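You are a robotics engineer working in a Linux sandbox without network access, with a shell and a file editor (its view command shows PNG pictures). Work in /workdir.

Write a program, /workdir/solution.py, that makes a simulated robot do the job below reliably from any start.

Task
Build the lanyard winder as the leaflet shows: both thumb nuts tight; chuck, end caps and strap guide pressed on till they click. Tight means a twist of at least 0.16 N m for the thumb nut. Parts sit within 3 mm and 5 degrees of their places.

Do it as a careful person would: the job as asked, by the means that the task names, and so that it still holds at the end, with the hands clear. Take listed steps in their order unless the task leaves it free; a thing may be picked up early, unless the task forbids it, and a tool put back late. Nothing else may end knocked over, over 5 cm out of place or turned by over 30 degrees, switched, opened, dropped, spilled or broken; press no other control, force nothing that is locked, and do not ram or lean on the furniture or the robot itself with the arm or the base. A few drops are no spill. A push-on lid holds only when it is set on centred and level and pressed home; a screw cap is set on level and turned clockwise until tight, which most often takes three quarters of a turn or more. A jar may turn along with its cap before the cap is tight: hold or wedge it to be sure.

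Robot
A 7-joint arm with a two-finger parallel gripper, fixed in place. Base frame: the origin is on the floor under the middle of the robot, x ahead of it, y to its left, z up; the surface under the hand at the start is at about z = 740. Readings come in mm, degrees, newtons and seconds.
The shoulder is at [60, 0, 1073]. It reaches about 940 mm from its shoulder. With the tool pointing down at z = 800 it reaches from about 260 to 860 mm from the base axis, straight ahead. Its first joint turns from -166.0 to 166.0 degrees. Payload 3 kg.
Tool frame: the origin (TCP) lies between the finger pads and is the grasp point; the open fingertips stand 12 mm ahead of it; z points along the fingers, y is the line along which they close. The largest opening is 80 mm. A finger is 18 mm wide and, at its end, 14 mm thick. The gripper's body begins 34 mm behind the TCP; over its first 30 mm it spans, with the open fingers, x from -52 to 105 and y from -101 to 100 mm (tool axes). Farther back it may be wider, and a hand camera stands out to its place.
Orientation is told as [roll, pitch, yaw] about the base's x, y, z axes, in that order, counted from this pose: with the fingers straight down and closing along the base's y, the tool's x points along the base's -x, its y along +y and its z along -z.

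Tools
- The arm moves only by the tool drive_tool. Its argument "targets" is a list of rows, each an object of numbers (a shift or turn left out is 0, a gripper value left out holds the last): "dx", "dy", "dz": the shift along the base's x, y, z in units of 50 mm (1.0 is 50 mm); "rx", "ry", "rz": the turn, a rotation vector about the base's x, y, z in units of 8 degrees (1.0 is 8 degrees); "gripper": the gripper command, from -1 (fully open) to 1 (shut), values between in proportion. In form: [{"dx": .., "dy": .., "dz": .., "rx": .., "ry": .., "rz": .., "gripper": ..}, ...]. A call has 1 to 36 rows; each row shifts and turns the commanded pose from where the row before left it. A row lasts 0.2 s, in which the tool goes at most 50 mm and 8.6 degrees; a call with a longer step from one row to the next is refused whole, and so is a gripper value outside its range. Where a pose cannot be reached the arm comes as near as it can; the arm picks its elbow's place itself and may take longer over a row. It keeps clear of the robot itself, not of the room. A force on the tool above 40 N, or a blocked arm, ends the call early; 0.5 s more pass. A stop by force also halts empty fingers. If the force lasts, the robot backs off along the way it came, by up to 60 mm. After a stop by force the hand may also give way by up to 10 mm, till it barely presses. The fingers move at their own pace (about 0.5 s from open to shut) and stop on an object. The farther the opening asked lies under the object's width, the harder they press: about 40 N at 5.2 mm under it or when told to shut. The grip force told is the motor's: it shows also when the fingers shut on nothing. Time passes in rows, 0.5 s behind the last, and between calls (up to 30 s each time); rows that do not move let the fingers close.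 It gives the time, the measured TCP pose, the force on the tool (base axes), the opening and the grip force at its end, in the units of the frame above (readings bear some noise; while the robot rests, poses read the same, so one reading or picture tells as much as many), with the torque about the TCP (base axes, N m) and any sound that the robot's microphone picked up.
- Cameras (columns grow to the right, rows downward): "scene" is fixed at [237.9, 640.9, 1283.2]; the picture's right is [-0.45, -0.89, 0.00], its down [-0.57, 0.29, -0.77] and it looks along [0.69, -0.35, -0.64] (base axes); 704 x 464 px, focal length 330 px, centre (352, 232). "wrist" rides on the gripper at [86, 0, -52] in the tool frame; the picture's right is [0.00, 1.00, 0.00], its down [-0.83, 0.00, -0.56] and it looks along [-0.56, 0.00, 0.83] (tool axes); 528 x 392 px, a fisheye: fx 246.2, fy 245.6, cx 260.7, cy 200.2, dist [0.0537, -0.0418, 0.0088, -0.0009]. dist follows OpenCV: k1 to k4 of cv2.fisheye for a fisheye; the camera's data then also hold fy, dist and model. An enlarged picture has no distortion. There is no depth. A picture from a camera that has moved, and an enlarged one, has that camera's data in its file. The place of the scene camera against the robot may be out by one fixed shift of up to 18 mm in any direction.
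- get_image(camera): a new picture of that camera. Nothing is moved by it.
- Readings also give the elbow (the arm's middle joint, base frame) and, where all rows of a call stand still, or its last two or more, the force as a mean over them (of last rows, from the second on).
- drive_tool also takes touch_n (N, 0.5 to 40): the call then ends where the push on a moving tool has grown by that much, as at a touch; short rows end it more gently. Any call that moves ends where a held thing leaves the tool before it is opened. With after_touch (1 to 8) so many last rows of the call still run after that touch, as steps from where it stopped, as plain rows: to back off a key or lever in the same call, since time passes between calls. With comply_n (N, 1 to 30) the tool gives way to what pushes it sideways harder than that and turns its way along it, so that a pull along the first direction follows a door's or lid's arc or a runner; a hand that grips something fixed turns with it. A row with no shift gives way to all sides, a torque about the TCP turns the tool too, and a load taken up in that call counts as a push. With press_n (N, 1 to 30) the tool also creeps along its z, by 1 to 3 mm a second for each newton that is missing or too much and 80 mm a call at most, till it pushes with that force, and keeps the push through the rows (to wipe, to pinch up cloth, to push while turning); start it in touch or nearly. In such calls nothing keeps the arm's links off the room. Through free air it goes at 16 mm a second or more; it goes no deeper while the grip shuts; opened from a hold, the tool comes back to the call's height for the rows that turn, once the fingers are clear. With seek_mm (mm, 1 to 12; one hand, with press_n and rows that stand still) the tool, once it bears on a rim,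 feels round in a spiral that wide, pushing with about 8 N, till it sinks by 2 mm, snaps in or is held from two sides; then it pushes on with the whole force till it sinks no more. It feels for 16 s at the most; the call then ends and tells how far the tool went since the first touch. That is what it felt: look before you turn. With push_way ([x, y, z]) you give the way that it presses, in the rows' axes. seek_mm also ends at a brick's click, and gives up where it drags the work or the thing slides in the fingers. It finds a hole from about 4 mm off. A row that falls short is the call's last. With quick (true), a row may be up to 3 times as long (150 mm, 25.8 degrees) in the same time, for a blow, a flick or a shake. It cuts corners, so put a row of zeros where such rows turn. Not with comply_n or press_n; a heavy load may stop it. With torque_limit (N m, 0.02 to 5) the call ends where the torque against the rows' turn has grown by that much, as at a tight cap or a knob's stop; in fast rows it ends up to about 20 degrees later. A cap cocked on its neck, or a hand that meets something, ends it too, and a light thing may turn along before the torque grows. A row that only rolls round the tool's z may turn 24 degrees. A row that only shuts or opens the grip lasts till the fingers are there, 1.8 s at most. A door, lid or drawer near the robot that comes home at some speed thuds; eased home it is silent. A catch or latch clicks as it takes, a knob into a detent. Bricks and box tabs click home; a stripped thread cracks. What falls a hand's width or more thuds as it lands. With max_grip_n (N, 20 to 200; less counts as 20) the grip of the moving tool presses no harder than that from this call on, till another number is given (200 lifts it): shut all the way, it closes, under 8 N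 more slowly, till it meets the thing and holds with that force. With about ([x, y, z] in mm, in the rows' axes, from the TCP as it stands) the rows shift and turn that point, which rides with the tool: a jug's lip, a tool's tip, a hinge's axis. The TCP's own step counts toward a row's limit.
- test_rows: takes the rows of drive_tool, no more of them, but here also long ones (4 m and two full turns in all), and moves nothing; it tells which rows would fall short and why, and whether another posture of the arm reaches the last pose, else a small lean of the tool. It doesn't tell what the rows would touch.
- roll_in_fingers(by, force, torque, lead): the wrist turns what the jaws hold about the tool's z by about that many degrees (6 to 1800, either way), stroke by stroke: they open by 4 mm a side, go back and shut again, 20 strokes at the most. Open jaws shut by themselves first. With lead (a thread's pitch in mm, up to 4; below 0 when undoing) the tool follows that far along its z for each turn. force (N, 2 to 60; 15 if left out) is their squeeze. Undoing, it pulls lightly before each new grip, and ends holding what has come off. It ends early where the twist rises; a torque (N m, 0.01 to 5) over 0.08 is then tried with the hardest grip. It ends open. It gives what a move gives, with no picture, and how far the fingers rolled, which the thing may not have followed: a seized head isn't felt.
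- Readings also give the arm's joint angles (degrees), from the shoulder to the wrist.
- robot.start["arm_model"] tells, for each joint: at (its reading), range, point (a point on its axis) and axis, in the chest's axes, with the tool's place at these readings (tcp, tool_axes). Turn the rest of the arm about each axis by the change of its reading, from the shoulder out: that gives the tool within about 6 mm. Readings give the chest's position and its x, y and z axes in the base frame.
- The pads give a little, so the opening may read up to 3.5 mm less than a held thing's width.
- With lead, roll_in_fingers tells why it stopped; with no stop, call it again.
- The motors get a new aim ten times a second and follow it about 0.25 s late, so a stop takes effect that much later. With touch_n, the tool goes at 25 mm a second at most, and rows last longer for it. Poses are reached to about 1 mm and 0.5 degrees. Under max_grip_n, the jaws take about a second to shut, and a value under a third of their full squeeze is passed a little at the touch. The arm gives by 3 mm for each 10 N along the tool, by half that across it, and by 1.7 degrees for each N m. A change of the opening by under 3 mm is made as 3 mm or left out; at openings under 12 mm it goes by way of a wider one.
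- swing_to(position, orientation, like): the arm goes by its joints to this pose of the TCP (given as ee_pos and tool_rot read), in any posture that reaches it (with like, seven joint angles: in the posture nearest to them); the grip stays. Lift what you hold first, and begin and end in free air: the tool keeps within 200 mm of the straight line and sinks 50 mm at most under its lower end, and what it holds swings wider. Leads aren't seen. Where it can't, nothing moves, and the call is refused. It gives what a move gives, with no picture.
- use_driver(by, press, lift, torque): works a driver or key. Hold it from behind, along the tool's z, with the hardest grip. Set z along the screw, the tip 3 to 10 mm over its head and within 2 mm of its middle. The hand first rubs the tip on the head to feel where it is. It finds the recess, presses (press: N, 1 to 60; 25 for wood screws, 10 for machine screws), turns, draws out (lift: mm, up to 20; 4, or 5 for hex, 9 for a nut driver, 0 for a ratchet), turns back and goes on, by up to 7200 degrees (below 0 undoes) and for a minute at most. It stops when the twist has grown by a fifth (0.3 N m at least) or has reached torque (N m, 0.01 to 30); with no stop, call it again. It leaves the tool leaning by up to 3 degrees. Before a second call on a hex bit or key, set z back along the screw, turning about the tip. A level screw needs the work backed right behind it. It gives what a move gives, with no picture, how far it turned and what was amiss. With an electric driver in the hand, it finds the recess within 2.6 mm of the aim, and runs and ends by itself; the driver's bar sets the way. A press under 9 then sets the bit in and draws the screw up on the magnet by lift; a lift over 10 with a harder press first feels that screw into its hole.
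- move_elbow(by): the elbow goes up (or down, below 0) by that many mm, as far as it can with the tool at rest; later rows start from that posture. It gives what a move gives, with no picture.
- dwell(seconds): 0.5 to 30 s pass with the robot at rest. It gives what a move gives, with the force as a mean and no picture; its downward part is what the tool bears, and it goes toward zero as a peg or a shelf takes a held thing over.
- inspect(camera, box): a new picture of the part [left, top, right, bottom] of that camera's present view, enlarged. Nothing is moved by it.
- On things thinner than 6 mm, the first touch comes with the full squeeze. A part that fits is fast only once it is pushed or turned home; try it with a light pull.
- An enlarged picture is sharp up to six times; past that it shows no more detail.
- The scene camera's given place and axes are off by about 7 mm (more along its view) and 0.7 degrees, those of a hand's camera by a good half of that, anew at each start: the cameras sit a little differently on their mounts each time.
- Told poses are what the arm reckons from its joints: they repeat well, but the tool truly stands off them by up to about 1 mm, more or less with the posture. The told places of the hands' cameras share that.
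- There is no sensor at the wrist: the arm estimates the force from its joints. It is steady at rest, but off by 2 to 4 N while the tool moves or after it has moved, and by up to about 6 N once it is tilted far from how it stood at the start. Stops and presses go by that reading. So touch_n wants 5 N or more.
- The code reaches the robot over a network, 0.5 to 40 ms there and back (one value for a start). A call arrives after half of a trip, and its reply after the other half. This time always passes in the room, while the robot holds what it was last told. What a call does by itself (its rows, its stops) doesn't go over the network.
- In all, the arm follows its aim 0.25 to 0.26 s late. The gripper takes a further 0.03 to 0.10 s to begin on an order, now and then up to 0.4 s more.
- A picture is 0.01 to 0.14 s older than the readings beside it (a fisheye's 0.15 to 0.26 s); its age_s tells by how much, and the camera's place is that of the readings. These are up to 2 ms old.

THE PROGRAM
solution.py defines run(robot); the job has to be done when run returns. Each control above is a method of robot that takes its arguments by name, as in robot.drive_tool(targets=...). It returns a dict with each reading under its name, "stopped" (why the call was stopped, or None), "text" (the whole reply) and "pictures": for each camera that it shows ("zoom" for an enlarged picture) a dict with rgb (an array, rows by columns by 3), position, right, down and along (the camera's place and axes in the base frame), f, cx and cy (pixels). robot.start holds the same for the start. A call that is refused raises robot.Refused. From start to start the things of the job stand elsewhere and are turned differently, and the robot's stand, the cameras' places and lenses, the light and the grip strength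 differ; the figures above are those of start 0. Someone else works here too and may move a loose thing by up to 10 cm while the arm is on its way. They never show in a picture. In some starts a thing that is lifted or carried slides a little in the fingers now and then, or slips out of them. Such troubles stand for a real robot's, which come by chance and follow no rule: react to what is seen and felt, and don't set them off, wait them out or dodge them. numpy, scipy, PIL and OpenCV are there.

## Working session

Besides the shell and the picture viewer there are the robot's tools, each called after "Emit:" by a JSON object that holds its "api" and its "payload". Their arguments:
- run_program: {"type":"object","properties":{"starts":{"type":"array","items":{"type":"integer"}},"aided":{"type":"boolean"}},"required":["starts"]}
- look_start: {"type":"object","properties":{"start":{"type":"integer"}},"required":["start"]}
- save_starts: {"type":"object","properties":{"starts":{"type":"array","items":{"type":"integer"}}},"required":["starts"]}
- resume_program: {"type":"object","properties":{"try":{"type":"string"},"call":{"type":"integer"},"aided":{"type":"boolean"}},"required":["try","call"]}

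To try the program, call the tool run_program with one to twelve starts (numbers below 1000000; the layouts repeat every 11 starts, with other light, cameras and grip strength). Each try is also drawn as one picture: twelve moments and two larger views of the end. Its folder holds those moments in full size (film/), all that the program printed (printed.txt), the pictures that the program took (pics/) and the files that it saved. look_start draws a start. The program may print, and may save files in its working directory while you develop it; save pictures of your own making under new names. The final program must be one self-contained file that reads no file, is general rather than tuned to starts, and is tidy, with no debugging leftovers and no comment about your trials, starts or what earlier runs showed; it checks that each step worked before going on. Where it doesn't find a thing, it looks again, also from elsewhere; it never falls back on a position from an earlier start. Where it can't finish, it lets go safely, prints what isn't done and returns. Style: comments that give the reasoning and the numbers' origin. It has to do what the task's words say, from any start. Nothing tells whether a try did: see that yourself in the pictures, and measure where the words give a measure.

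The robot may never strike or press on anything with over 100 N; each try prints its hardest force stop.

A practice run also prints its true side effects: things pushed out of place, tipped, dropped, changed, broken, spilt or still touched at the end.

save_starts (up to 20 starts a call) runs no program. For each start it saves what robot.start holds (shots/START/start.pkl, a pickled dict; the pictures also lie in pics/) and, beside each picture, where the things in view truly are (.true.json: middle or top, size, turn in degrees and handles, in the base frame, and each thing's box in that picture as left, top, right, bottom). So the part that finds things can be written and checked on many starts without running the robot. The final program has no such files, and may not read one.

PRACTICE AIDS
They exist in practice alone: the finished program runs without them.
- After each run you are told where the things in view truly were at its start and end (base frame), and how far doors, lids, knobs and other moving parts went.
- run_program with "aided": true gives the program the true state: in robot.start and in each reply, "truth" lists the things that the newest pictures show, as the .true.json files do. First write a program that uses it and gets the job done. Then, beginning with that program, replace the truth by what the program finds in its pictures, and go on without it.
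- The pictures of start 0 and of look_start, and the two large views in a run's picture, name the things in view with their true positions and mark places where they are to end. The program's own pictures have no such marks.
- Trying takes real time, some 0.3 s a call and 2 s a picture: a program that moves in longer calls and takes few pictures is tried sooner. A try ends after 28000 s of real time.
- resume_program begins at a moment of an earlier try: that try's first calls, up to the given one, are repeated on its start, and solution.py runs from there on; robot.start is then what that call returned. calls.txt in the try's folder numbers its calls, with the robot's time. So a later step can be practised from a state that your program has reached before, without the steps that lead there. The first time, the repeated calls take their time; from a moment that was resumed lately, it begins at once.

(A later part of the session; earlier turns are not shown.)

```bash
cd /workdir && cat build.sh && ls -la src dev runs && cat src/10_head.py src/20_shapes.py
```

```text
#!/bin/bash
cd /workdir; cat src/*.py "$@" > solution.py; python3 -m py_compile solution.py && wc -l solution.py
dev:
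total 64
drwxr-xr-x  2 agent agent 4096 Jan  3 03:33 .
drwxr-xr-x 10 agent agent 4096 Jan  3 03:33 ..
-rw-r--r--  1 agent agent  486 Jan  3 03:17 e1.py
-rw-r--r--  1 agent agent  892 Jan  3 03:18 e2.py
-rw-r--r--  1 agent agent 1168 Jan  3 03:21 e3.py
-rw-r--r--  1 agent agent  981 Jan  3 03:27 e4.py
-rw-r--r--  1 agent agent 1578 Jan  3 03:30 e5.py
-rw-r--r--  1 agent agent 2688 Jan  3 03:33 e6.py
-rw-r--r--  1 agent agent 1376 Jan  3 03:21 m1.py
-rw-r--r--  1 agent agent 1164 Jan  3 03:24 m1b.py
-rw-r--r--  1 agent agent 1235 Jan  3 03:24 m2.py
-rw-r--r--  1 agent agent 2402 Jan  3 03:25 m3.py
-rw-r--r--  1 agent agent 5768 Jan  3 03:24 meas.py
-rw-r--r--  1 agent agent  685 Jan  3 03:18 mont.py
-rw-r--r--  1 agent agent 3643 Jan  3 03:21 xlib.py

runs:
total 76
drwxr-xr-x 19 agent agent 4096 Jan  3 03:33 .
drwxr-xr-x 10 agent agent 4096 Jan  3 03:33 ..
drwxr-xr-x  4 agent agent 4096 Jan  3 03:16 002_start1
drwxr-xr-x  4 agent agent 4096 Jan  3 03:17 003_start6
drwxr-xr-x  4 agent agent 4096 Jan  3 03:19 004_start6
drwxr-xr-x  4 agent agent 4096 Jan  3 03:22 005_start6
drwxr-xr-x  4 agent agent 4096 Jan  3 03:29 006_start7
drwxr-xr-x  4 agent agent 4096 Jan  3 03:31 007_start4
drwxr-xr-x  4 agent agent 4096 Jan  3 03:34 008_start11
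drwxr-xr-x  4 agent agent 4096 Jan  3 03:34 008_start12
drwxr-xr-x  4 agent agent 4096 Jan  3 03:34 008_start13
drwxr-xr-x  4 agent agent 4096 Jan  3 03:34 008_start14
drwxr-xr-x  4 agent agent 4096 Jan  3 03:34 008_start15
drwxr-xr-x  4 agent agent 4096 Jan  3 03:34 008_start16
drwxr-xr-x  4 agent agent 4096 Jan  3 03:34 008_start17
drwxr-xr-x  4 agent agent 4096 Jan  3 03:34 008_start18
drwxr-xr-x  4 agent agent 4096 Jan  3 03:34 008_start19
drwxr-xr-x  4 agent agent 4096 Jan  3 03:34 008_start20
drwxr-xr-x  4 agent agent 4096 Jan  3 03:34 008_start21

src:
total 32
drwxr-xr-x  2 agent agent 4096 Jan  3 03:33 .
drwxr-xr-x 10 agent agent 4096 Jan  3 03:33 ..
-rw-r--r--  1 agent agent 1949 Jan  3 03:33 10_head.py
-rw-r--r--  1 agent agent 4351 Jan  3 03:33 20_shapes.py
-rw-r--r--  1 agent agent 9714 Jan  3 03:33 30_vision.py
"""Builds the lanyard winder as its leaflet shows."""
import itertools
import math

import cv2
import numpy as np
from scipy.ndimage import map_coordinates
from scipy.spatial.transform import Rotation

TABLE = 740.0

# ---------------------------------------------------------------- poses
# A pose is a 4 x 4 matrix, in mm. Angles are in degrees throughout.


def shift(x=0.0, y=0.0, z=0.0):
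    pose = np.eye(4)
    pose[:3, 3] = x, y, z
    return pose


def turn(x=0.0, y=0.0, z=0.0):
    """The pose that turns by this rotation vector."""
    pose = np.eye(4)
    pose[:3, :3] = cv2.Rodrigues(np.radians([x, y, z]).astype(float))[0]
    return pose


def inverse(pose):
    out = np.eye(4)
    out[:3, :3] = pose[:3, :3].T
    out[:3, 3] = -pose[:3, :3].T @ pose[:3, 3]
    return out


def apply(pose, points):
    return np.asarray(points, float) @ pose[:3, :3].T + pose[:3, 3]


def rotation_vector(pose):
    return Rotation.from_matrix(pose[:3, :3]).as_rotvec(degrees=True)


def difference(start, goal):
    """The shift and the rotation vector, in base axes, that lead from one pose to another."""
    return goal[:3, 3] - start[:3, 3], rotation_vector(goal @ inverse(start))


def between(start, goal, share):
    step, spin = difference(start, goal)
    pose = turn(*spin * share) @ start
    pose[:3, 3] = start[:3, 3] + step * share
    return pose


def moved_to(pose, point):
    out = pose.copy()
    out[:3, 3] = point
    return out


def heading(vector):
    return math.degrees(math.atan2(vector[1], vector[0]))


def wrap(angle, period=360.0):
    return (angle + period / 2) % period - period / 2


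def tilt_of(pose):
    return math.degrees(math.acos(np.clip(pose[2, 2], -1, 1)))


DOWN = np.diag([-1.0, 1.0, -1.0, 1.0])


def tool_pose(point, yaw, lean=0.0):
    """Fingers down at yaw, then leant about their closing line; a lean above 0 lifts the camera."""
    return shift(*point) @ turn(z=yaw) @ turn(y=lean) @ DOWN


# ---------------------------------------------------------------- shapes
# All sizes were measured on enlarged pictures of the kit, from several sides.


class Solid:
    """A turned body, or with `longer` a block, given by (height, radius or half width) pairs.

    `longer` is how much more a block's half length along y is than its half width. `mouth` is the
    radius of a hole in the top face and `socket` that of one in the bottom face. The rims at the
    `soft` entries are too rounded or hidden to be looked for.
    """

    def __init__(self, profile, at=(0, 0), longer=None, mouth=0.0, socket=0.0, soft=()):
        self.z, self.r = np.array(profile, float).T
        self.at = np.array([at[0], at[1], 0.0])
        self.longer, self.mouth, self.socket, self.soft = longer, mouth, socket, soft

    def across(self, points):
        x, y = points[..., 0] - self.at[0], points[..., 1] - self.at[1]
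        if self.longer is None:
            return np.hypot(x, y)
        return np.maximum(abs(x), abs(y) - self.longer)

    def contains(self, points, skin=0.15):
        z = points[..., 2]
        radius = np.interp(z, self.z + np.arange(len(self.z)) * 1e-6, self.r)
        return (z > self.z[0] + skin) & (z < self.z[-1] - skin) & (self.across(points) < radius - skin)

    def rim(self, z, r, count):
        if self.longer is None:
            a = np.arange(count) * 2 * np.pi / count
            return np.c_[r * np.cos(a), r * np.sin(a), np.full(count, z)] + self.at
        return np.array([[i * r, j * (r + self.longer), z] for i, j in ((1, 1), (-1, 1), (-1, -1), (1, -1))]) + self.at

    def hull(self):
        return np.vstack([self.rim(z, r, 24) for z, r in zip(self.z, self.r)])

    def edges(self, eye, spacing):
        """Points and directions along the rims and, as seen from `eye`, the flanks."""
        points, ways = [], []

        def line(a, b):
            length = np.linalg.norm(b - a)
            count = int(np.clip(length / spacing, 2, 40))
            points.append(a + np.outer((np.arange(count) + 0.5) / count, b - a))
            ways.append(np.tile((b - a) / length, (count, 1)))

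        def circle(z, r):
            ring = self.rim(z, r, int(np.clip(6.3 * r / spacing, 12, 90)))
            points.append(ring)
            ways.append(np.cross([0, 0, 1 / r], ring - self.at))

        for i, (z, r) in enumerate(zip(self.z, self.r)):
            flank = i > 0 and z - self.z[i - 1] > 1.9 and r == self.r[i - 1]
            if self.longer is None:
                if i not in self.soft:
                    circle(z, r)
                sight = eye - self.at
                if flank and np.hypot(*sight[:2]) > r:
                    spread = math.acos(r / np.hypot(*sight[:2]))
                    for a in math.atan2(sight[1], sight[0]) + np.array([-spread, spread]):
                        foot = self.at + [r * math.cos(a), r * math.sin(a), self.z[i - 1]]
                        line(foot, foot + [0, 0, z - self.z[i - 1]])
            else:
                corners = self.rim(z, r, 4)
                for j in range(4):
                    if i not in self.soft:
                        line(corners[j], corners[j - 1])
                    if flank:
                        line(corners[j], corners[j] - [0, 0, z - self.z[i - 1]])
        for z, r in ((self.z[-1], self.mouth), (self.z[0], self.socket)):
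            if r:
                circle(z, r)
        if not points:
            return np.zeros((0, 3)), np.zeros((0, 3))
        return np.vstack(points), np.vstack(ways)


# The base plate's frame: x along it from the crank's end, y toward the leaflet, z up from the table.
PLATE_HALF = (174.5, 64.5)
PLATE_TOP = 14.0
GEAR_POSTS = [(-110.4, 0.0), (-31.8, 0.0), (13.9, 0.0)]
ROLLER_POSTS = [(77.0, -30.0), (101.0, 28.0), (125.0, -30.0)]
GUIDE_POST = (152.9, 28.0)
PLATE = (
    [Solid([(0, PLATE_HALF[0]), (PLATE_TOP, PLATE_HALF[0])], longer=PLATE_HALF[1] - PLATE_HALF[0], soft=(0,))]
    + [Solid([(14, 6), (48.3, 6), (49.5, 4), (60.8, 4), (61.8, 3)], at, soft=(0, 2, 3)) for at in GEAR_POSTS[:2]]
    + [Solid([(14, 6), (47, 6), (49, 4)], GEAR_POSTS[2], soft=(0,))]
    + [Solid([(14, 7), (71.5, 7), (72, 4), (108.8, 4), (110, 2.85)], at, soft=(0, 2)) for at in ROLLER_POSTS]
    + [Solid([(14, 7.8), (60, 7.8), (60, 5), (67.8, 5), (70, 3.6)], GUIDE_POST, longer=0, soft=(0,))])
```

```bash
cd /workdir && cat src/30_vision.py && cat dev/e6.py
```

```text
# ---------------------------------------------------------------- fitting shapes to pictures

# Where the readings put the hand's camera in the tool frame (columns: right, down, along).
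TOLD_MOUNT = np.array([[0, -0.8271, -0.5621, 86.7], [1, 0, 0, 0], [0, -0.5621, 0.8271, -53.0], [0, 0, 0, 1]])


class View:
    """One picture of the hand's camera, with the tool's pose at that moment."""

    def __init__(self, picture, mount, opening):
        axes = np.array([picture['right'], picture['down'], picture['along']], float).T
        told = shift(*picture['position'])
        told[:3, :3] = Rotation.from_matrix(axes).as_matrix()
        self.tool = told @ inverse(TOLD_MOUNT)
        self.camera = self.tool @ mount
        self.opening = opening
        self.rgb = picture['rgb']
        self.focal = np.array([picture['f'], picture.get('fy', picture['f'])])
        self.centre = np.array([picture['cx'], picture['cy']])
        self.fisheye = picture.get('dist') if picture.get('model') == 'fisheye' else None
        # The square root evens out the grain between light and dark areas.
        self.tone = cv2.GaussianBlur(np.sqrt(self.rgb.astype(np.float32) + 8) * 16, (0, 0), 0.8)
        self.fields = {}

    def pixels(self, local):
        """Where points given in the camera's frame appear."""
        if self.fisheye is None:
            return local[..., :2] / np.maximum(local[..., 2:], 1e-6) * self.focal + self.centre
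        off = np.maximum(np.linalg.norm(local[..., :2], axis=-1, keepdims=True), 1e-9)
        angle = np.arctan2(off, local[..., 2:])
        bent = angle * (1 + sum(k * angle ** (2 * i + 2) for i, k in enumerate(self.fisheye)))
        return local[..., :2] / off * bent * self.focal + self.centre

    def project(self, points):
        return self.pixels(apply(inverse(self.camera), points))

    def inside(self, pixels, border=4):
        return np.all((pixels > border) & (pixels < np.array(self.rgb.shape[1::-1]) - border), axis=-1)

    def edge_field(self, blur):
        """Each pixel's edge direction as a doubled angle; its length nears 1 on any clear edge."""
        if blur not in self.fields:
            gx, gy = (cv2.Sobel(self.tone, cv2.CV_32F, *d, scale=0.125) for d in ((1, 0), (0, 1)))
            xx, yy, xy = (gx * gx).sum(2), (gy * gy).sum(2), (gx * gy).sum(2)
            field = np.dstack([xx - yy, 2 * xy]) / (xx + yy + 6.0)[..., None]
            self.fields[blur] = cv2.GaussianBlur(field, (0, 0), blur) if blur else field
        return self.fields[blur]

    def find_edges(self, pixels, normals, reach):
        """For each pixel the nearest clear edge along its normal, and how far to trust it."""
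        steps = np.arange(-reach - 1, reach + 1.01, 0.5)
        track = pixels[:, None] + normals[:, None] * steps[None, :, None] - 0.5
        tones = np.stack([map_coordinates(self.tone[..., c], [track[..., 1], track[..., 0]], order=1, mode='nearest')
                          for c in range(3)], -1)
        slope = np.linalg.norm(tones[:, 2:] - tones[:, :-2], axis=2)
        mid, steps = slope[:, 1:-1], steps[2:-2]
        merit = np.minimum(mid, 12) * (mid >= slope[:, 2:]) * (mid >= slope[:, :-2]) * np.exp(-(steps / reach) ** 2)
        best, row = merit.argmax(1), np.arange(len(pixels))
        before, peak, after = (slope[row, best + k] for k in range(3))
        offset = steps[best] + np.clip(0.25 * (before - after) / np.minimum(before - 2 * peak + after, -1e-6), -1, 1)
        return pixels + normals * offset[:, None], np.minimum(peak / 8, 1) * (peak > 2.5) * (merit[row, best] > 0)


def finger_solids(opening):
    """The two fingers in the tool frame: pad and tip, then the part that widens toward the body."""
    return [Solid([(low, 9.5), (high, 9.5)], (0, side * (opening / 2 + inner + thick / 2)), longer=thick / 2 - 9.5)
            for side in (-1, 1) for low, high, inner, thick in ((-7, 12.2, 0, 15), (-20, -7, 8, 16), (-40, -20, 10, 18))]


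class Outline:
    """The edges of a shape that a view shows, given the shape's pose and what may hide it."""

    def __init__(self, view, solids, pose, others=(), spacing=5.0):
        self.view = view
        eye = apply(inverse(pose), view.camera[:3, 3])
        millimetres = np.linalg.norm(eye - solids[0].at) / view.focal[0]
        parts = [solid.edges(eye, spacing * millimetres) for solid in solids]
        points, ways = (np.vstack([part[k] for part in parts]) for k in (0, 1))
        keep = view.inside(view.project(apply(pose, points)))
        points, ways = points[keep], ways[keep]
        sight = eye - points
        length = np.linalg.norm(sight, axis=1, keepdims=True)
        reach = np.minimum(np.r_[np.geomspace(0.3, 12, 16), np.arange(15, 330, 4)], length)
        rays = points[:, None] + (sight / length)[:, None] * reach[..., None]
        seen = np.ones(len(points), bool)
        for group, place in [(solids, pose), (finger_solids(view.opening), view.tool), *others]:
            local = apply(inverse(place) @ pose, rays)
            for solid in group:
                seen[seen] = ~solid.contains(local[seen]).any(1)
        self.points, self.ways = points[seen], ways[seen]

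    def trace(self, to_camera):
        """Pixels and normals of the edges under one pose in the camera's frame, or under many."""
        spin, place = np.swapaxes(to_camera[..., :3, :3], -1, -2), to_camera[..., None, :3, 3]
        pixels = self.view.pixels(self.points @ spin + place)
        along = self.view.pixels((self.points + 0.1 * self.ways) @ spin + place) - pixels
        along /= np.linalg.norm(along, axis=-1, keepdims=True) + 1e-12
        return pixels, np.stack([-along[..., 1], along[..., 0]], -1)

    def agreement(self, poses, blur=0.0):
        """How well the picture's edges run along the shape's: about 0 by chance, 1 at best."""
        field, scores = self.view.edge_field(blur), []
        if not len(self.points):
            return np.zeros(len(poses))
        for first in range(0, len(poses), 500):
            pixels, normals = self.trace(inverse(self.view.camera) @ np.array(poses[first:first + 500]))
            u = np.clip(pixels[..., 0].astype(int), 0, field.shape[1] - 1)
            v = np.clip(pixels[..., 1].astype(int), 0, field.shape[0] - 1)
            nx, ny, found = normals[..., 0], normals[..., 1], field[v, u]
            scores.append(((found[..., 0] * (nx * nx - ny * ny) + found[..., 1] * 2 * nx * ny)
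                           * self.view.inside(pixels, 1)).mean(1))
        return np.concatenate(scores)


def fit_edges(outlines_at, to_camera, spread, reaches):
    """Robust least squares of edge distances over some unknowns that start at 0.

    `outlines_at(x)` gives the outlines and `to_camera(x)` their poses in their cameras' frames;
    `spread` is how far each unknown is expected to be from 0, `reaches` the search widths in pixels.
    """
    spread = np.array(spread, float)
    x = np.zeros(len(spread))
    for round_, reach in enumerate(reaches):
        if round_ % 3 == 0:
            outlines = outlines_at(x)
        found = []
        for outline, pose in zip(outlines, to_camera(x)):
            pixels, normals = outline.trace(pose)
            found.append((normals, *outline.view.find_edges(pixels, normals, reach)))

        def misses(values):
            return np.concatenate([((o.trace(pose)[0] - edge) * normals).sum(1)
                                   for o, pose, (normals, edge, _) in zip(outlines, to_camera(values), found)])

        miss, trust = misses(x), np.concatenate([f[2] for f in found])
        slopes = np.array([(misses(x + 0.01 * unit) - miss) / 0.01 for unit in np.eye(len(x))]).T
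        step = np.zeros(len(x))
        for _ in range(6):
            # Neighbouring edge points err together, so each counts as 2 pixels uncertain.
            weight = trust / 4 / (1 + ((miss + slopes @ step) / (reach / 4)) ** 2)
            step = -np.linalg.solve(slopes.T @ (slopes * weight[:, None]) + np.diag(spread ** -2),
                                    slopes.T @ (weight * miss) + x / spread ** 2)
        x = x + step
    return x


def nudged(pose, x, pivot=(0, 0, 0), axes=np.eye(4)):
    """A pose shifted by x[:3] and turned by x[3:] about its point `pivot`, both along `axes`."""
    frame = moved_to(axes, apply(pose, pivot))
    return frame @ shift(*x[:3]) @ turn(*x[3:]) @ inverse(frame) @ pose


def fit_pose(views, solids, pose, spread, others=(), pivot=(0, 0, 0), axes=np.eye(4), reaches=(8, 6, 4, 3, 2.5)):
    """The pose near `pose` at which the shape's edges lie on the pictures', and their agreement."""
    def at(x):
        return nudged(pose, x, pivot, axes)

    def outlines_at(x):
        return [Outline(view, solids, at(x), others) for view in views]

    best = fit_edges(outlines_at, lambda x: [inverse(view.camera) @ at(x) for view in views],
                     np.maximum(spread, 1e-4), reaches)
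    return at(best), float(np.mean([o.agreement([at(best)])[0] for o in outlines_at(best)]))


def search_pose(view, solids, pose, ranges, others=(), pivot=(0, 0, 0), axes=np.eye(4), blur=2.0):
    """The best pose on a grid; `ranges` gives (half width, step) for each of the six unknowns to search."""
    grids = [np.arange(-round(r[0] / r[1]), round(r[0] / r[1]) + 1) * r[1] if r else [0.0] for r in ranges]
    turned = np.array([nudged(pose, (0, 0, 0, *spin), pivot, axes) for spin in itertools.product(*grids[3:])])
    steps = np.array(list(itertools.product(*grids[:3]))) @ axes[:3, :3].T
    poses = np.repeat(turned, len(steps), 0)
    poses[:, :3, 3] += np.tile(steps, (len(turned), 1))
    scores = Outline(view, solids, pose, others, spacing=9.0).agreement(poses, blur)
    return poses[scores.argmax()]


import pickle
def rpy_pose(r): 
    T=shift(*r['ee_pos']); T[:3,:3]=Rotation.from_euler('xyz',r['tool_rot'],degrees=True).as_matrix(); return T@DOWN
def top_view(view,frame,x0,x1,y0,y1,res,z):
    X,Y=np.meshgrid(np.arange(x0,x1,res),np.arange(y0,y1,res)); P=apply(frame,np.dstack([X,Y,0*X+z]))
    uv=view.project(P).astype(np.float32)-.5
    return cv2.remap(view.rgb,uv[...,0],uv[...,1],cv2.INTER_LINEAR),view.inside(uv)
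def find_plate(view):
    im,ok=top_view(view,np.eye(4),0,1100,-1000,1000,4,TABLE+14)
    f=im.astype(np.float32)+8; g=np.log(f[...,1]/f[...,0]); ref=np.median(g[ok&(im.sum(2)>150)])
    m=((g-ref>0.22)&ok&(f[...,1]>f[...,2]*0.95)).astype(np.float32); best=(-9,)
    X,Y=np.meshgrid(np.arange(-56,57)*4.,np.arange(-56,57)*4.)
    for a in range(0,180,2):
        c,s=math.cos(math.radians(a)),math.sin(math.radians(a)); d=np.maximum(abs(X*c+Y*s)-175,abs(Y*c-X*s)-65)
        k=(d<0)/(d<0).sum()-((d>=0)&(d<25))/((d>=0)&(d<25)).sum()
        r=cv2.filter2D(m,-1,k.astype(np.float32),borderType=cv2.BORDER_CONSTANT); i,j=np.unravel_index(r.argmax(),r.shape)
        best=max(best,(r[i,j],j*4.,i*4.-1000,a))
    sc,x,y,a=best; T=shift(x,y,TABLE)@turn(z=a)
    if T[:2,1]@T[:2,3]<0: T=T@turn(z=180)
    return T,sc
def run(robot):
    S=dict(r=robot.start); out={}
    def go(T):
        d,w=difference(rpy_pose(S['r']),T); n=max(1,math.ceil(np.linalg.norm(d)/45),math.ceil(np.linalg.norm(w)/8))
        S['r']=robot.drive_tool(targets=[dict(zip(('dx','dy','dz','rx','ry','rz'),map(float,np.r_[d/50,w/8]/n)))]*n)
        if S['r']['stopped'] or 'out of reach' in S['r']['text']: print(S['r']['text'])
        S['r']=robot.dwell(seconds=0.5); print(S['r']['joint angles'])
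    def zoom(n,b):
        r=robot.inspect(camera='wrist',box=b); out[n]=r['pictures']['zoom']
    def fish(n): out[n]=robot.get_image(camera='wrist')['pictures']['wrist']
    go(moved_to(rpy_pose(S['r']),np.r_[S['r']['ee_pos'][:2],1120])); go(tool_pose((420,0,1120),0)); fish('first')
    T,sc=find_plate(View(out['first'],TOLD_MOUNT,80)); print('plate',T[:3,3],heading(T[:,0]),sc); out['T']=T
    yaw=heading(T[:,1])
    def aim(p,y,lean,d):
        R=tool_pose((0,0,0),yaw+y,lean); C=R@TOLD_MOUNT; return moved_to(R,apply(T,p)-d*C[:3,2]-C[:3,3])
    go(aim((0,0,30),0,0,450)); zoom('whole',[140,80,380,320]); fish('wholef')
    for i,(p,y,l) in enumerate([((100,0,60),40,0),((100,0,60),-40,0),((60,0,50),0,28),((-40,0,40),-40,0),((-40,0,40),40,0)]):
        go(aim(p,y,l,290)); zoom('cal%d'%i,[186,125,336,275])
    for i,u in enumerate((-450,-160,160,450)):
        go(aim((u,-20,0),0,14,480)); zoom('sur%d'%i,[126,55,396,325]); fish('surf%d'%i)
    pickle.dump(out,open('survey.pkl','wb'))
```

View /workdir/start0/pics/000_scene.png

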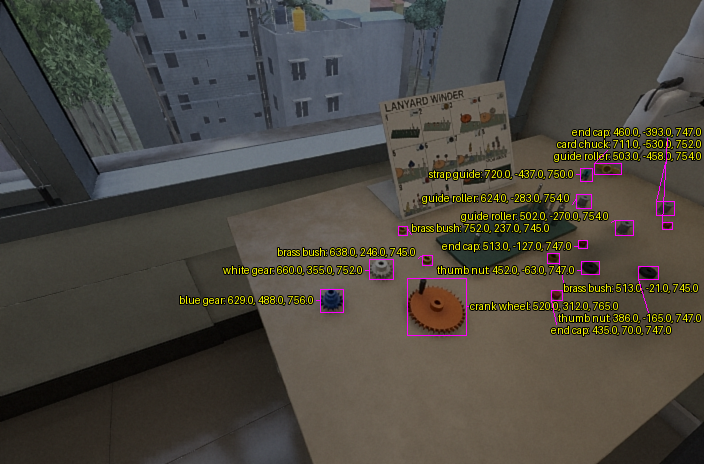

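```bash
cd /workdir && cat dev/mont.py && cat dev/xlib.py && python3 - <<'E'
import pickle,json,glob
d=pickle.load(open('runs/008_start11/survey.pkl','rb'))
print(d.keys())
print({k:(v if k!='rgb' else v.shape) for k,v in d['cal0'].items()})
print(glob.glob('shots/0/pics/*'))
t=json.load(open('shots/0/pics/000_scene.true.json')) if glob.glob('shots/0/pics/000_scene.true.json') else None
print(json.dumps(t)[:3000])
E
```

```text
import sys,cv2,numpy as np
# usage: mont.py out cols scale rot files...
out,cols,sc,rot=sys.argv[1],int(sys.argv[2]),float(sys.argv[3]),int(sys.argv[4])
ims=[cv2.imread(f) for f in sys.argv[5:]]
if rot: ims=[cv2.rotate(i,cv2.ROTATE_180) for i in ims]
ims=[cv2.resize(i,None,fx=sc,fy=sc,interpolation=cv2.INTER_CUBIC if sc>1 else cv2.INTER_AREA) for i in ims]
h=max(i.shape[0] for i in ims);w=max(i.shape[1] for i in ims)
rows=(len(ims)+cols-1)//cols
M=np.zeros((h*rows,w*cols,3),np.uint8)
for k,i in enumerate(ims):
    cv2.putText(i,sys.argv[5+k].split('/')[-1][:-4],(3,12),0,0.45,(255,0,255),1)
    M[k//cols*h:k//cols*h+i.shape[0],k%cols*w:k%cols*w+i.shape[1]]=i
cv2.imwrite(out,M)
import numpy as np, cv2, pickle, math
from scipy.spatial.transform import Rotation as Rot
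R0=np.diag([-1.,1.,-1.])
def rot(rpy): return Rot.from_euler('xyz',rpy,degrees=True).as_matrix()@R0
def Rz(a): return Rot.from_euler('z',a,degrees=True).as_matrix()
def Ry(a): return Rot.from_euler('y',a,degrees=True).as_matrix()
def Rx(a): return Rot.from_euler('x',a,degrees=True).as_matrix()
def ori(yaw,pitch=0): return Rz(yaw)@Ry(pitch)@R0
CAMP=np.array([86.,0,-52]); CAMA=np.array([-0.56,0,0.8285])
class X:
    def __init__(s,robot):
        s.robot=robot; s.r=robot.start; s.log=[]; s.n=0
        s.fish=robot.start['pictures'].get('wrist') if robot.start.get('pictures') else None
    @property
    def p(s): return np.array(s.r['ee_pos'],float)
    @property
    def R(s): return rot(s.r['tool_rot'])
    def show(s,tag='',full=False):
        r=s.r
        print(tag,r['clock'],r['ee_pos'],r['tool_rot'],'F',r['wrist_force'],'T',r['ft_torque'],'w',r['gripper_width'],r['gripper_force'],'stop',r['stopped'])
        for l in r['text'].split('\n'):
            if full or not l.split(':')[0] in ('clock','ee_pos','tool_rot','wrist_force','ft_torque','gripper_width','gripper_force','joint angles','elbow','chest position','chest axes',"joints allow a turn about the tool's z of"): print('     |',l)
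    def rows(s,p,R=None,step=45,astep=8,g=None):
        d=np.array(p,float)-s.p
        w=np.zeros(3) if R is None else Rot.from_matrix(R@s.R.T).as_rotvec(degrees=True)
        n=max(1,math.ceil(np.linalg.norm(d)/step),math.ceil(np.linalg.norm(w)/astep))
        row=dict(zip(('dx','dy','dz','rx','ry','rz'),map(float,np.r_[d/50,w/8]/n)))
        if g is not None: row['gripper']=1-g/40
        return [row]*n
    def go(s,p,R=None,step=45,astep=8,g=None,**kw):
        rows=s.rows(p,R,step,astep,g)
        for i in range(0,len(rows),36):
            s.r=s.robot.drive_tool(targets=rows[i:i+36],**kw)
            if s.r['stopped']: break
        return s.r
    def drive(s,rows,**kw):
        s.r=s.robot.drive_tool(targets=rows,**kw); return s.r
    def grip(s,w,**kw): return s.drive([dict(gripper=1-w/40)],**kw)
    def aim(s,t,R,dist):
        c=np.array(t,float)-dist*(R@CAMA); return c-R@CAMP
    def px(s,P):
        R=s.R; c=s.p+R@CAMP; v=R.T@(np.array(P,float)-c)
        x=v[1]; y=v@np.array([-0.8285,0,-0.56]); z=v@CAMA
        r=math.hypot(x,y)+1e-9; th=math.atan2(r,z); td=th*(1+0.0537*th**2-0.0418*th**4+0.0088*th**6-0.0009*th**8)
        return 260.7+246.2*td*x/r,200.2+245.6*td*y/r
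    def zoom(s,P,half,name):
        u,v=s.px(P)
        r=s.robot.inspect(camera='wrist',box=[int(max(0,u-half)),int(max(0,v-half)),int(min(528,u+half)),int(min(392,v+half))])
        s.keep(r['pictures']['zoom'],name,r); return r['pictures']['zoom']
    def pic(s,name,cam='wrist'):
        r=s.robot.get_image(camera=cam); s.keep(r['pictures'][cam],name,r); return r['pictures'][cam]
    def keep(s,p,name,r):
        cv2.imwrite(name+'.png',p['rgb'][...,::-1])
        pickle.dump(dict(pic=p,r={k:v for k,v in s.r.items() if k!='pictures'},truth=r.get('truth')),open(name+'.pkl','wb'))
    def dwell(s,t=0.5):
        s.r=s.robot.dwell(seconds=t); return s.r
    def box(s,b,name,cam='wrist'):
        r=s.robot.inspect(camera=cam,box=[int(v) for v in b]); s.keep(r['pictures']['zoom'],name,r); return r['pictures']['zoom']
    def szoom(s,P,half,name):
        c=s.robot.start['pictures']['scene']; v=np.array(P,float)-c['position']
        u=c['cx']+c['f']*(v@c['right'])/(v@c['along']); w=c['cy']+c['f']*(v@c['down'])/(v@c['along'])
        return s.box([max(0,u-half*1.5),max(0,w-half),min(704,u+half*1.5),min(464,w+half)],name,'scene')
dict_keys(['first', 'T', 'whole', 'wholef', 'cal0', 'cal1', 'cal2', 'cal3', 'cal4', 'sur0', 'surf0', 'sur1', 'surf1', 'sur2', 'surf2', 'sur3', 'surf3'])
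{'position': array([ 491.3, -193.5, 1039.5]), 'right': array([-6.424e-01,  7.664e-01, -3.000e-04]), 'down': array([0.6338, 0.5316, 0.5619]), 'along': array([ 0.4308,  0.3607, -0.8273]), 'f': 818.1, 'cx': 262.7, 'cy': 264.7, 'age_s': 0.231, 'rgb': (528, 528, 3)}
['shots/0/pics/000_wrist.true.json', 'shots/0/pics/000_scene.png', 'shots/0/pics/000_wrist.json', 'shots/0/pics/000_scene.json', 'shots/0/pics/000_scene.true.json', 'shots/0/pics/000_wrist.png']
{"time_s": 0.0, "things": [{"name": "brass bush", "centre": [638.0, 246.0, 745.0], "size": [22.0, 22.0, 11.0], "yaw": -23.0, "tilt": 0, "foot_top_z": [740.0, 751.0], "box": [422, 255, 432, 265]}, {"name": "brass bush", "centre": [513.0, -21.0, 745.0], "size": [22.0, 22.0, 11.0], "yaw": -148.0, "tilt": 0, "foot_top_z": [740.0, 751.0], "box": [547, 253, 559, 263]}, {"name": "brass bush", "centre": [752.0, 237.0, 745.0], "size": [22.0, 22.0, 11.0], "yaw": 12.0, "tilt": 0, "foot_top_z": [740.0, 751.0], "box": [398, 226, 407, 235]}, {"name": "crank wheel", "centre": [520.0, 312.0, 765.0], "size": [113.0, 113.0, 50.0], "yaw": -171.0, "tilt": 0, "foot_top_z": [740.0, 790.0], "box": [407, 278, 466, 335]}, {"name": "white gear", "centre": [660.0, 355.0, 752.0], "size": [53.0, 53.0, 24.0], "yaw": 151.0, "tilt": 0, "foot_top_z": [740.0, 764.0], "box": [369, 259, 393, 279]}, {"name": "blue gear", "centre": [629.0, 488.0, 756.0], "size": [47.0, 46.0, 32.0], "yaw": 36.0, "tilt": 0, "foot_top_z": [740.0, 772.0], "box": [320, 289, 343, 312]}, {"name": "guide roller", "centre": [503.0, -458.0, 754.0], "size": [27.0, 27.0, 28.0], "yaw": -123.0, "tilt": 0, "foot_top_z": [740.0, 768.0], "box": [656, 201, 674, 215]}, {"name": "guide roller", "centre": [624.0, -283.0, 754.0], "size": [27.0, 27.0, 28.0], "yaw": 19.0, "tilt": 0, "foot_top_z": [740.0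, 768.0], "box": [576, 194, 591, 208]}, {"name": "guide roller", "centre": [502.0, -270.0, 754.0], "size": [27.0, 27.0, 28.0], "yaw": 95.0, "tilt": 0, "foot_top_z": [740.0, 768.0], "box": [615, 220, 633, 235]}, {"name": "thumb nut", "centre": [386.0, -165.0, 747.0], "size": [30.0, 30.0, 15.0], "yaw": -88.0, "tilt": 0, "foot_top_z": [740.0, 755.0], "box": [638, 266, 658, 279]}, {"name": "thumb nut", "centre": [452.0, -63.0, 747.0], "size": [30.0, 30.0, 15.0], "yaw": 31.0, "tilt": 0, "foot_top_z": [740.0, 755.0], "box": [581, 261, 599, 274]}, {"name": "card chuck", "centre": [711.0, -530.0, 752.0], "size": [26.0, 70.0, 42.0], "yaw": -66.0, "tilt": 108, "foot_top_z": [733.0, 771.0], "box": [594, 163, 621, 174]}, {"name": "end cap", "centre": [435.0, 70.0, 747.0], "size": [16.0, 16.0, 14.0], "yaw": 94.0, "tilt": 0, "foot_top_z": [740.0, 754.0], "box": [551, 290, 562, 300]}, {"name": "end cap", "centre": [513.0, -127.0, 747.0], "size": [16.0, 16.0, 14.0], "yaw": -100.0, "tilt": 0, "foot_top_z": [740.0, 754.0], "box": [578, 240, 587, 248]}, {"name": "end cap", "centre": [460.0, -393.0, 747.0], "size": [16.0, 16.0, 14.0], "yaw": -166.0, "tilt": 0, "foot_top_z": [740.0, 754.0], "box": [662, 222, 672, 229]}, {"name": "strap guide", "centre": [720.0, -437.0, 750.0], "size": [20.0, 20.0, 42.0], "yaw": 114.0, "tilt": 90, "foot_top_z": [740.0, 760.0], "box": [580, 168, 592, 181]}]}
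```

```bash
cd /workdir && cat > dev/sv.py <<'E'
import pickle,sys,cv2,numpy as np
S=int(sys.argv[1]); d=pickle.load(open(f'runs/008_start{S}/survey.pkl','rb'))
names=sys.argv[2:]
ims=[]
for n in names:
    im=cv2.rotate(d[n]['rgb'][...,::-1].copy(),cv2.ROTATE_180); c=np.zeros((528,528,3),np.uint8); c[:im.shape[0],:im.shape[1]]=im
    cv2.putText(c,n,(3,14),0,.5,(255,0,255),1); ims.append(c)
while len(ims)%3: ims.append(np.zeros((528,528,3),np.uint8))
cv2.imwrite('v/sv.png',np.vstack([np.hstack(ims[i:i+3]) for i in range(0,len(ims),3)]))
E
python3 dev/sv.py 14 first whole wholef sur0 sur1 sur2 sur3 surf0 surf3
```

```text
(no output)
```

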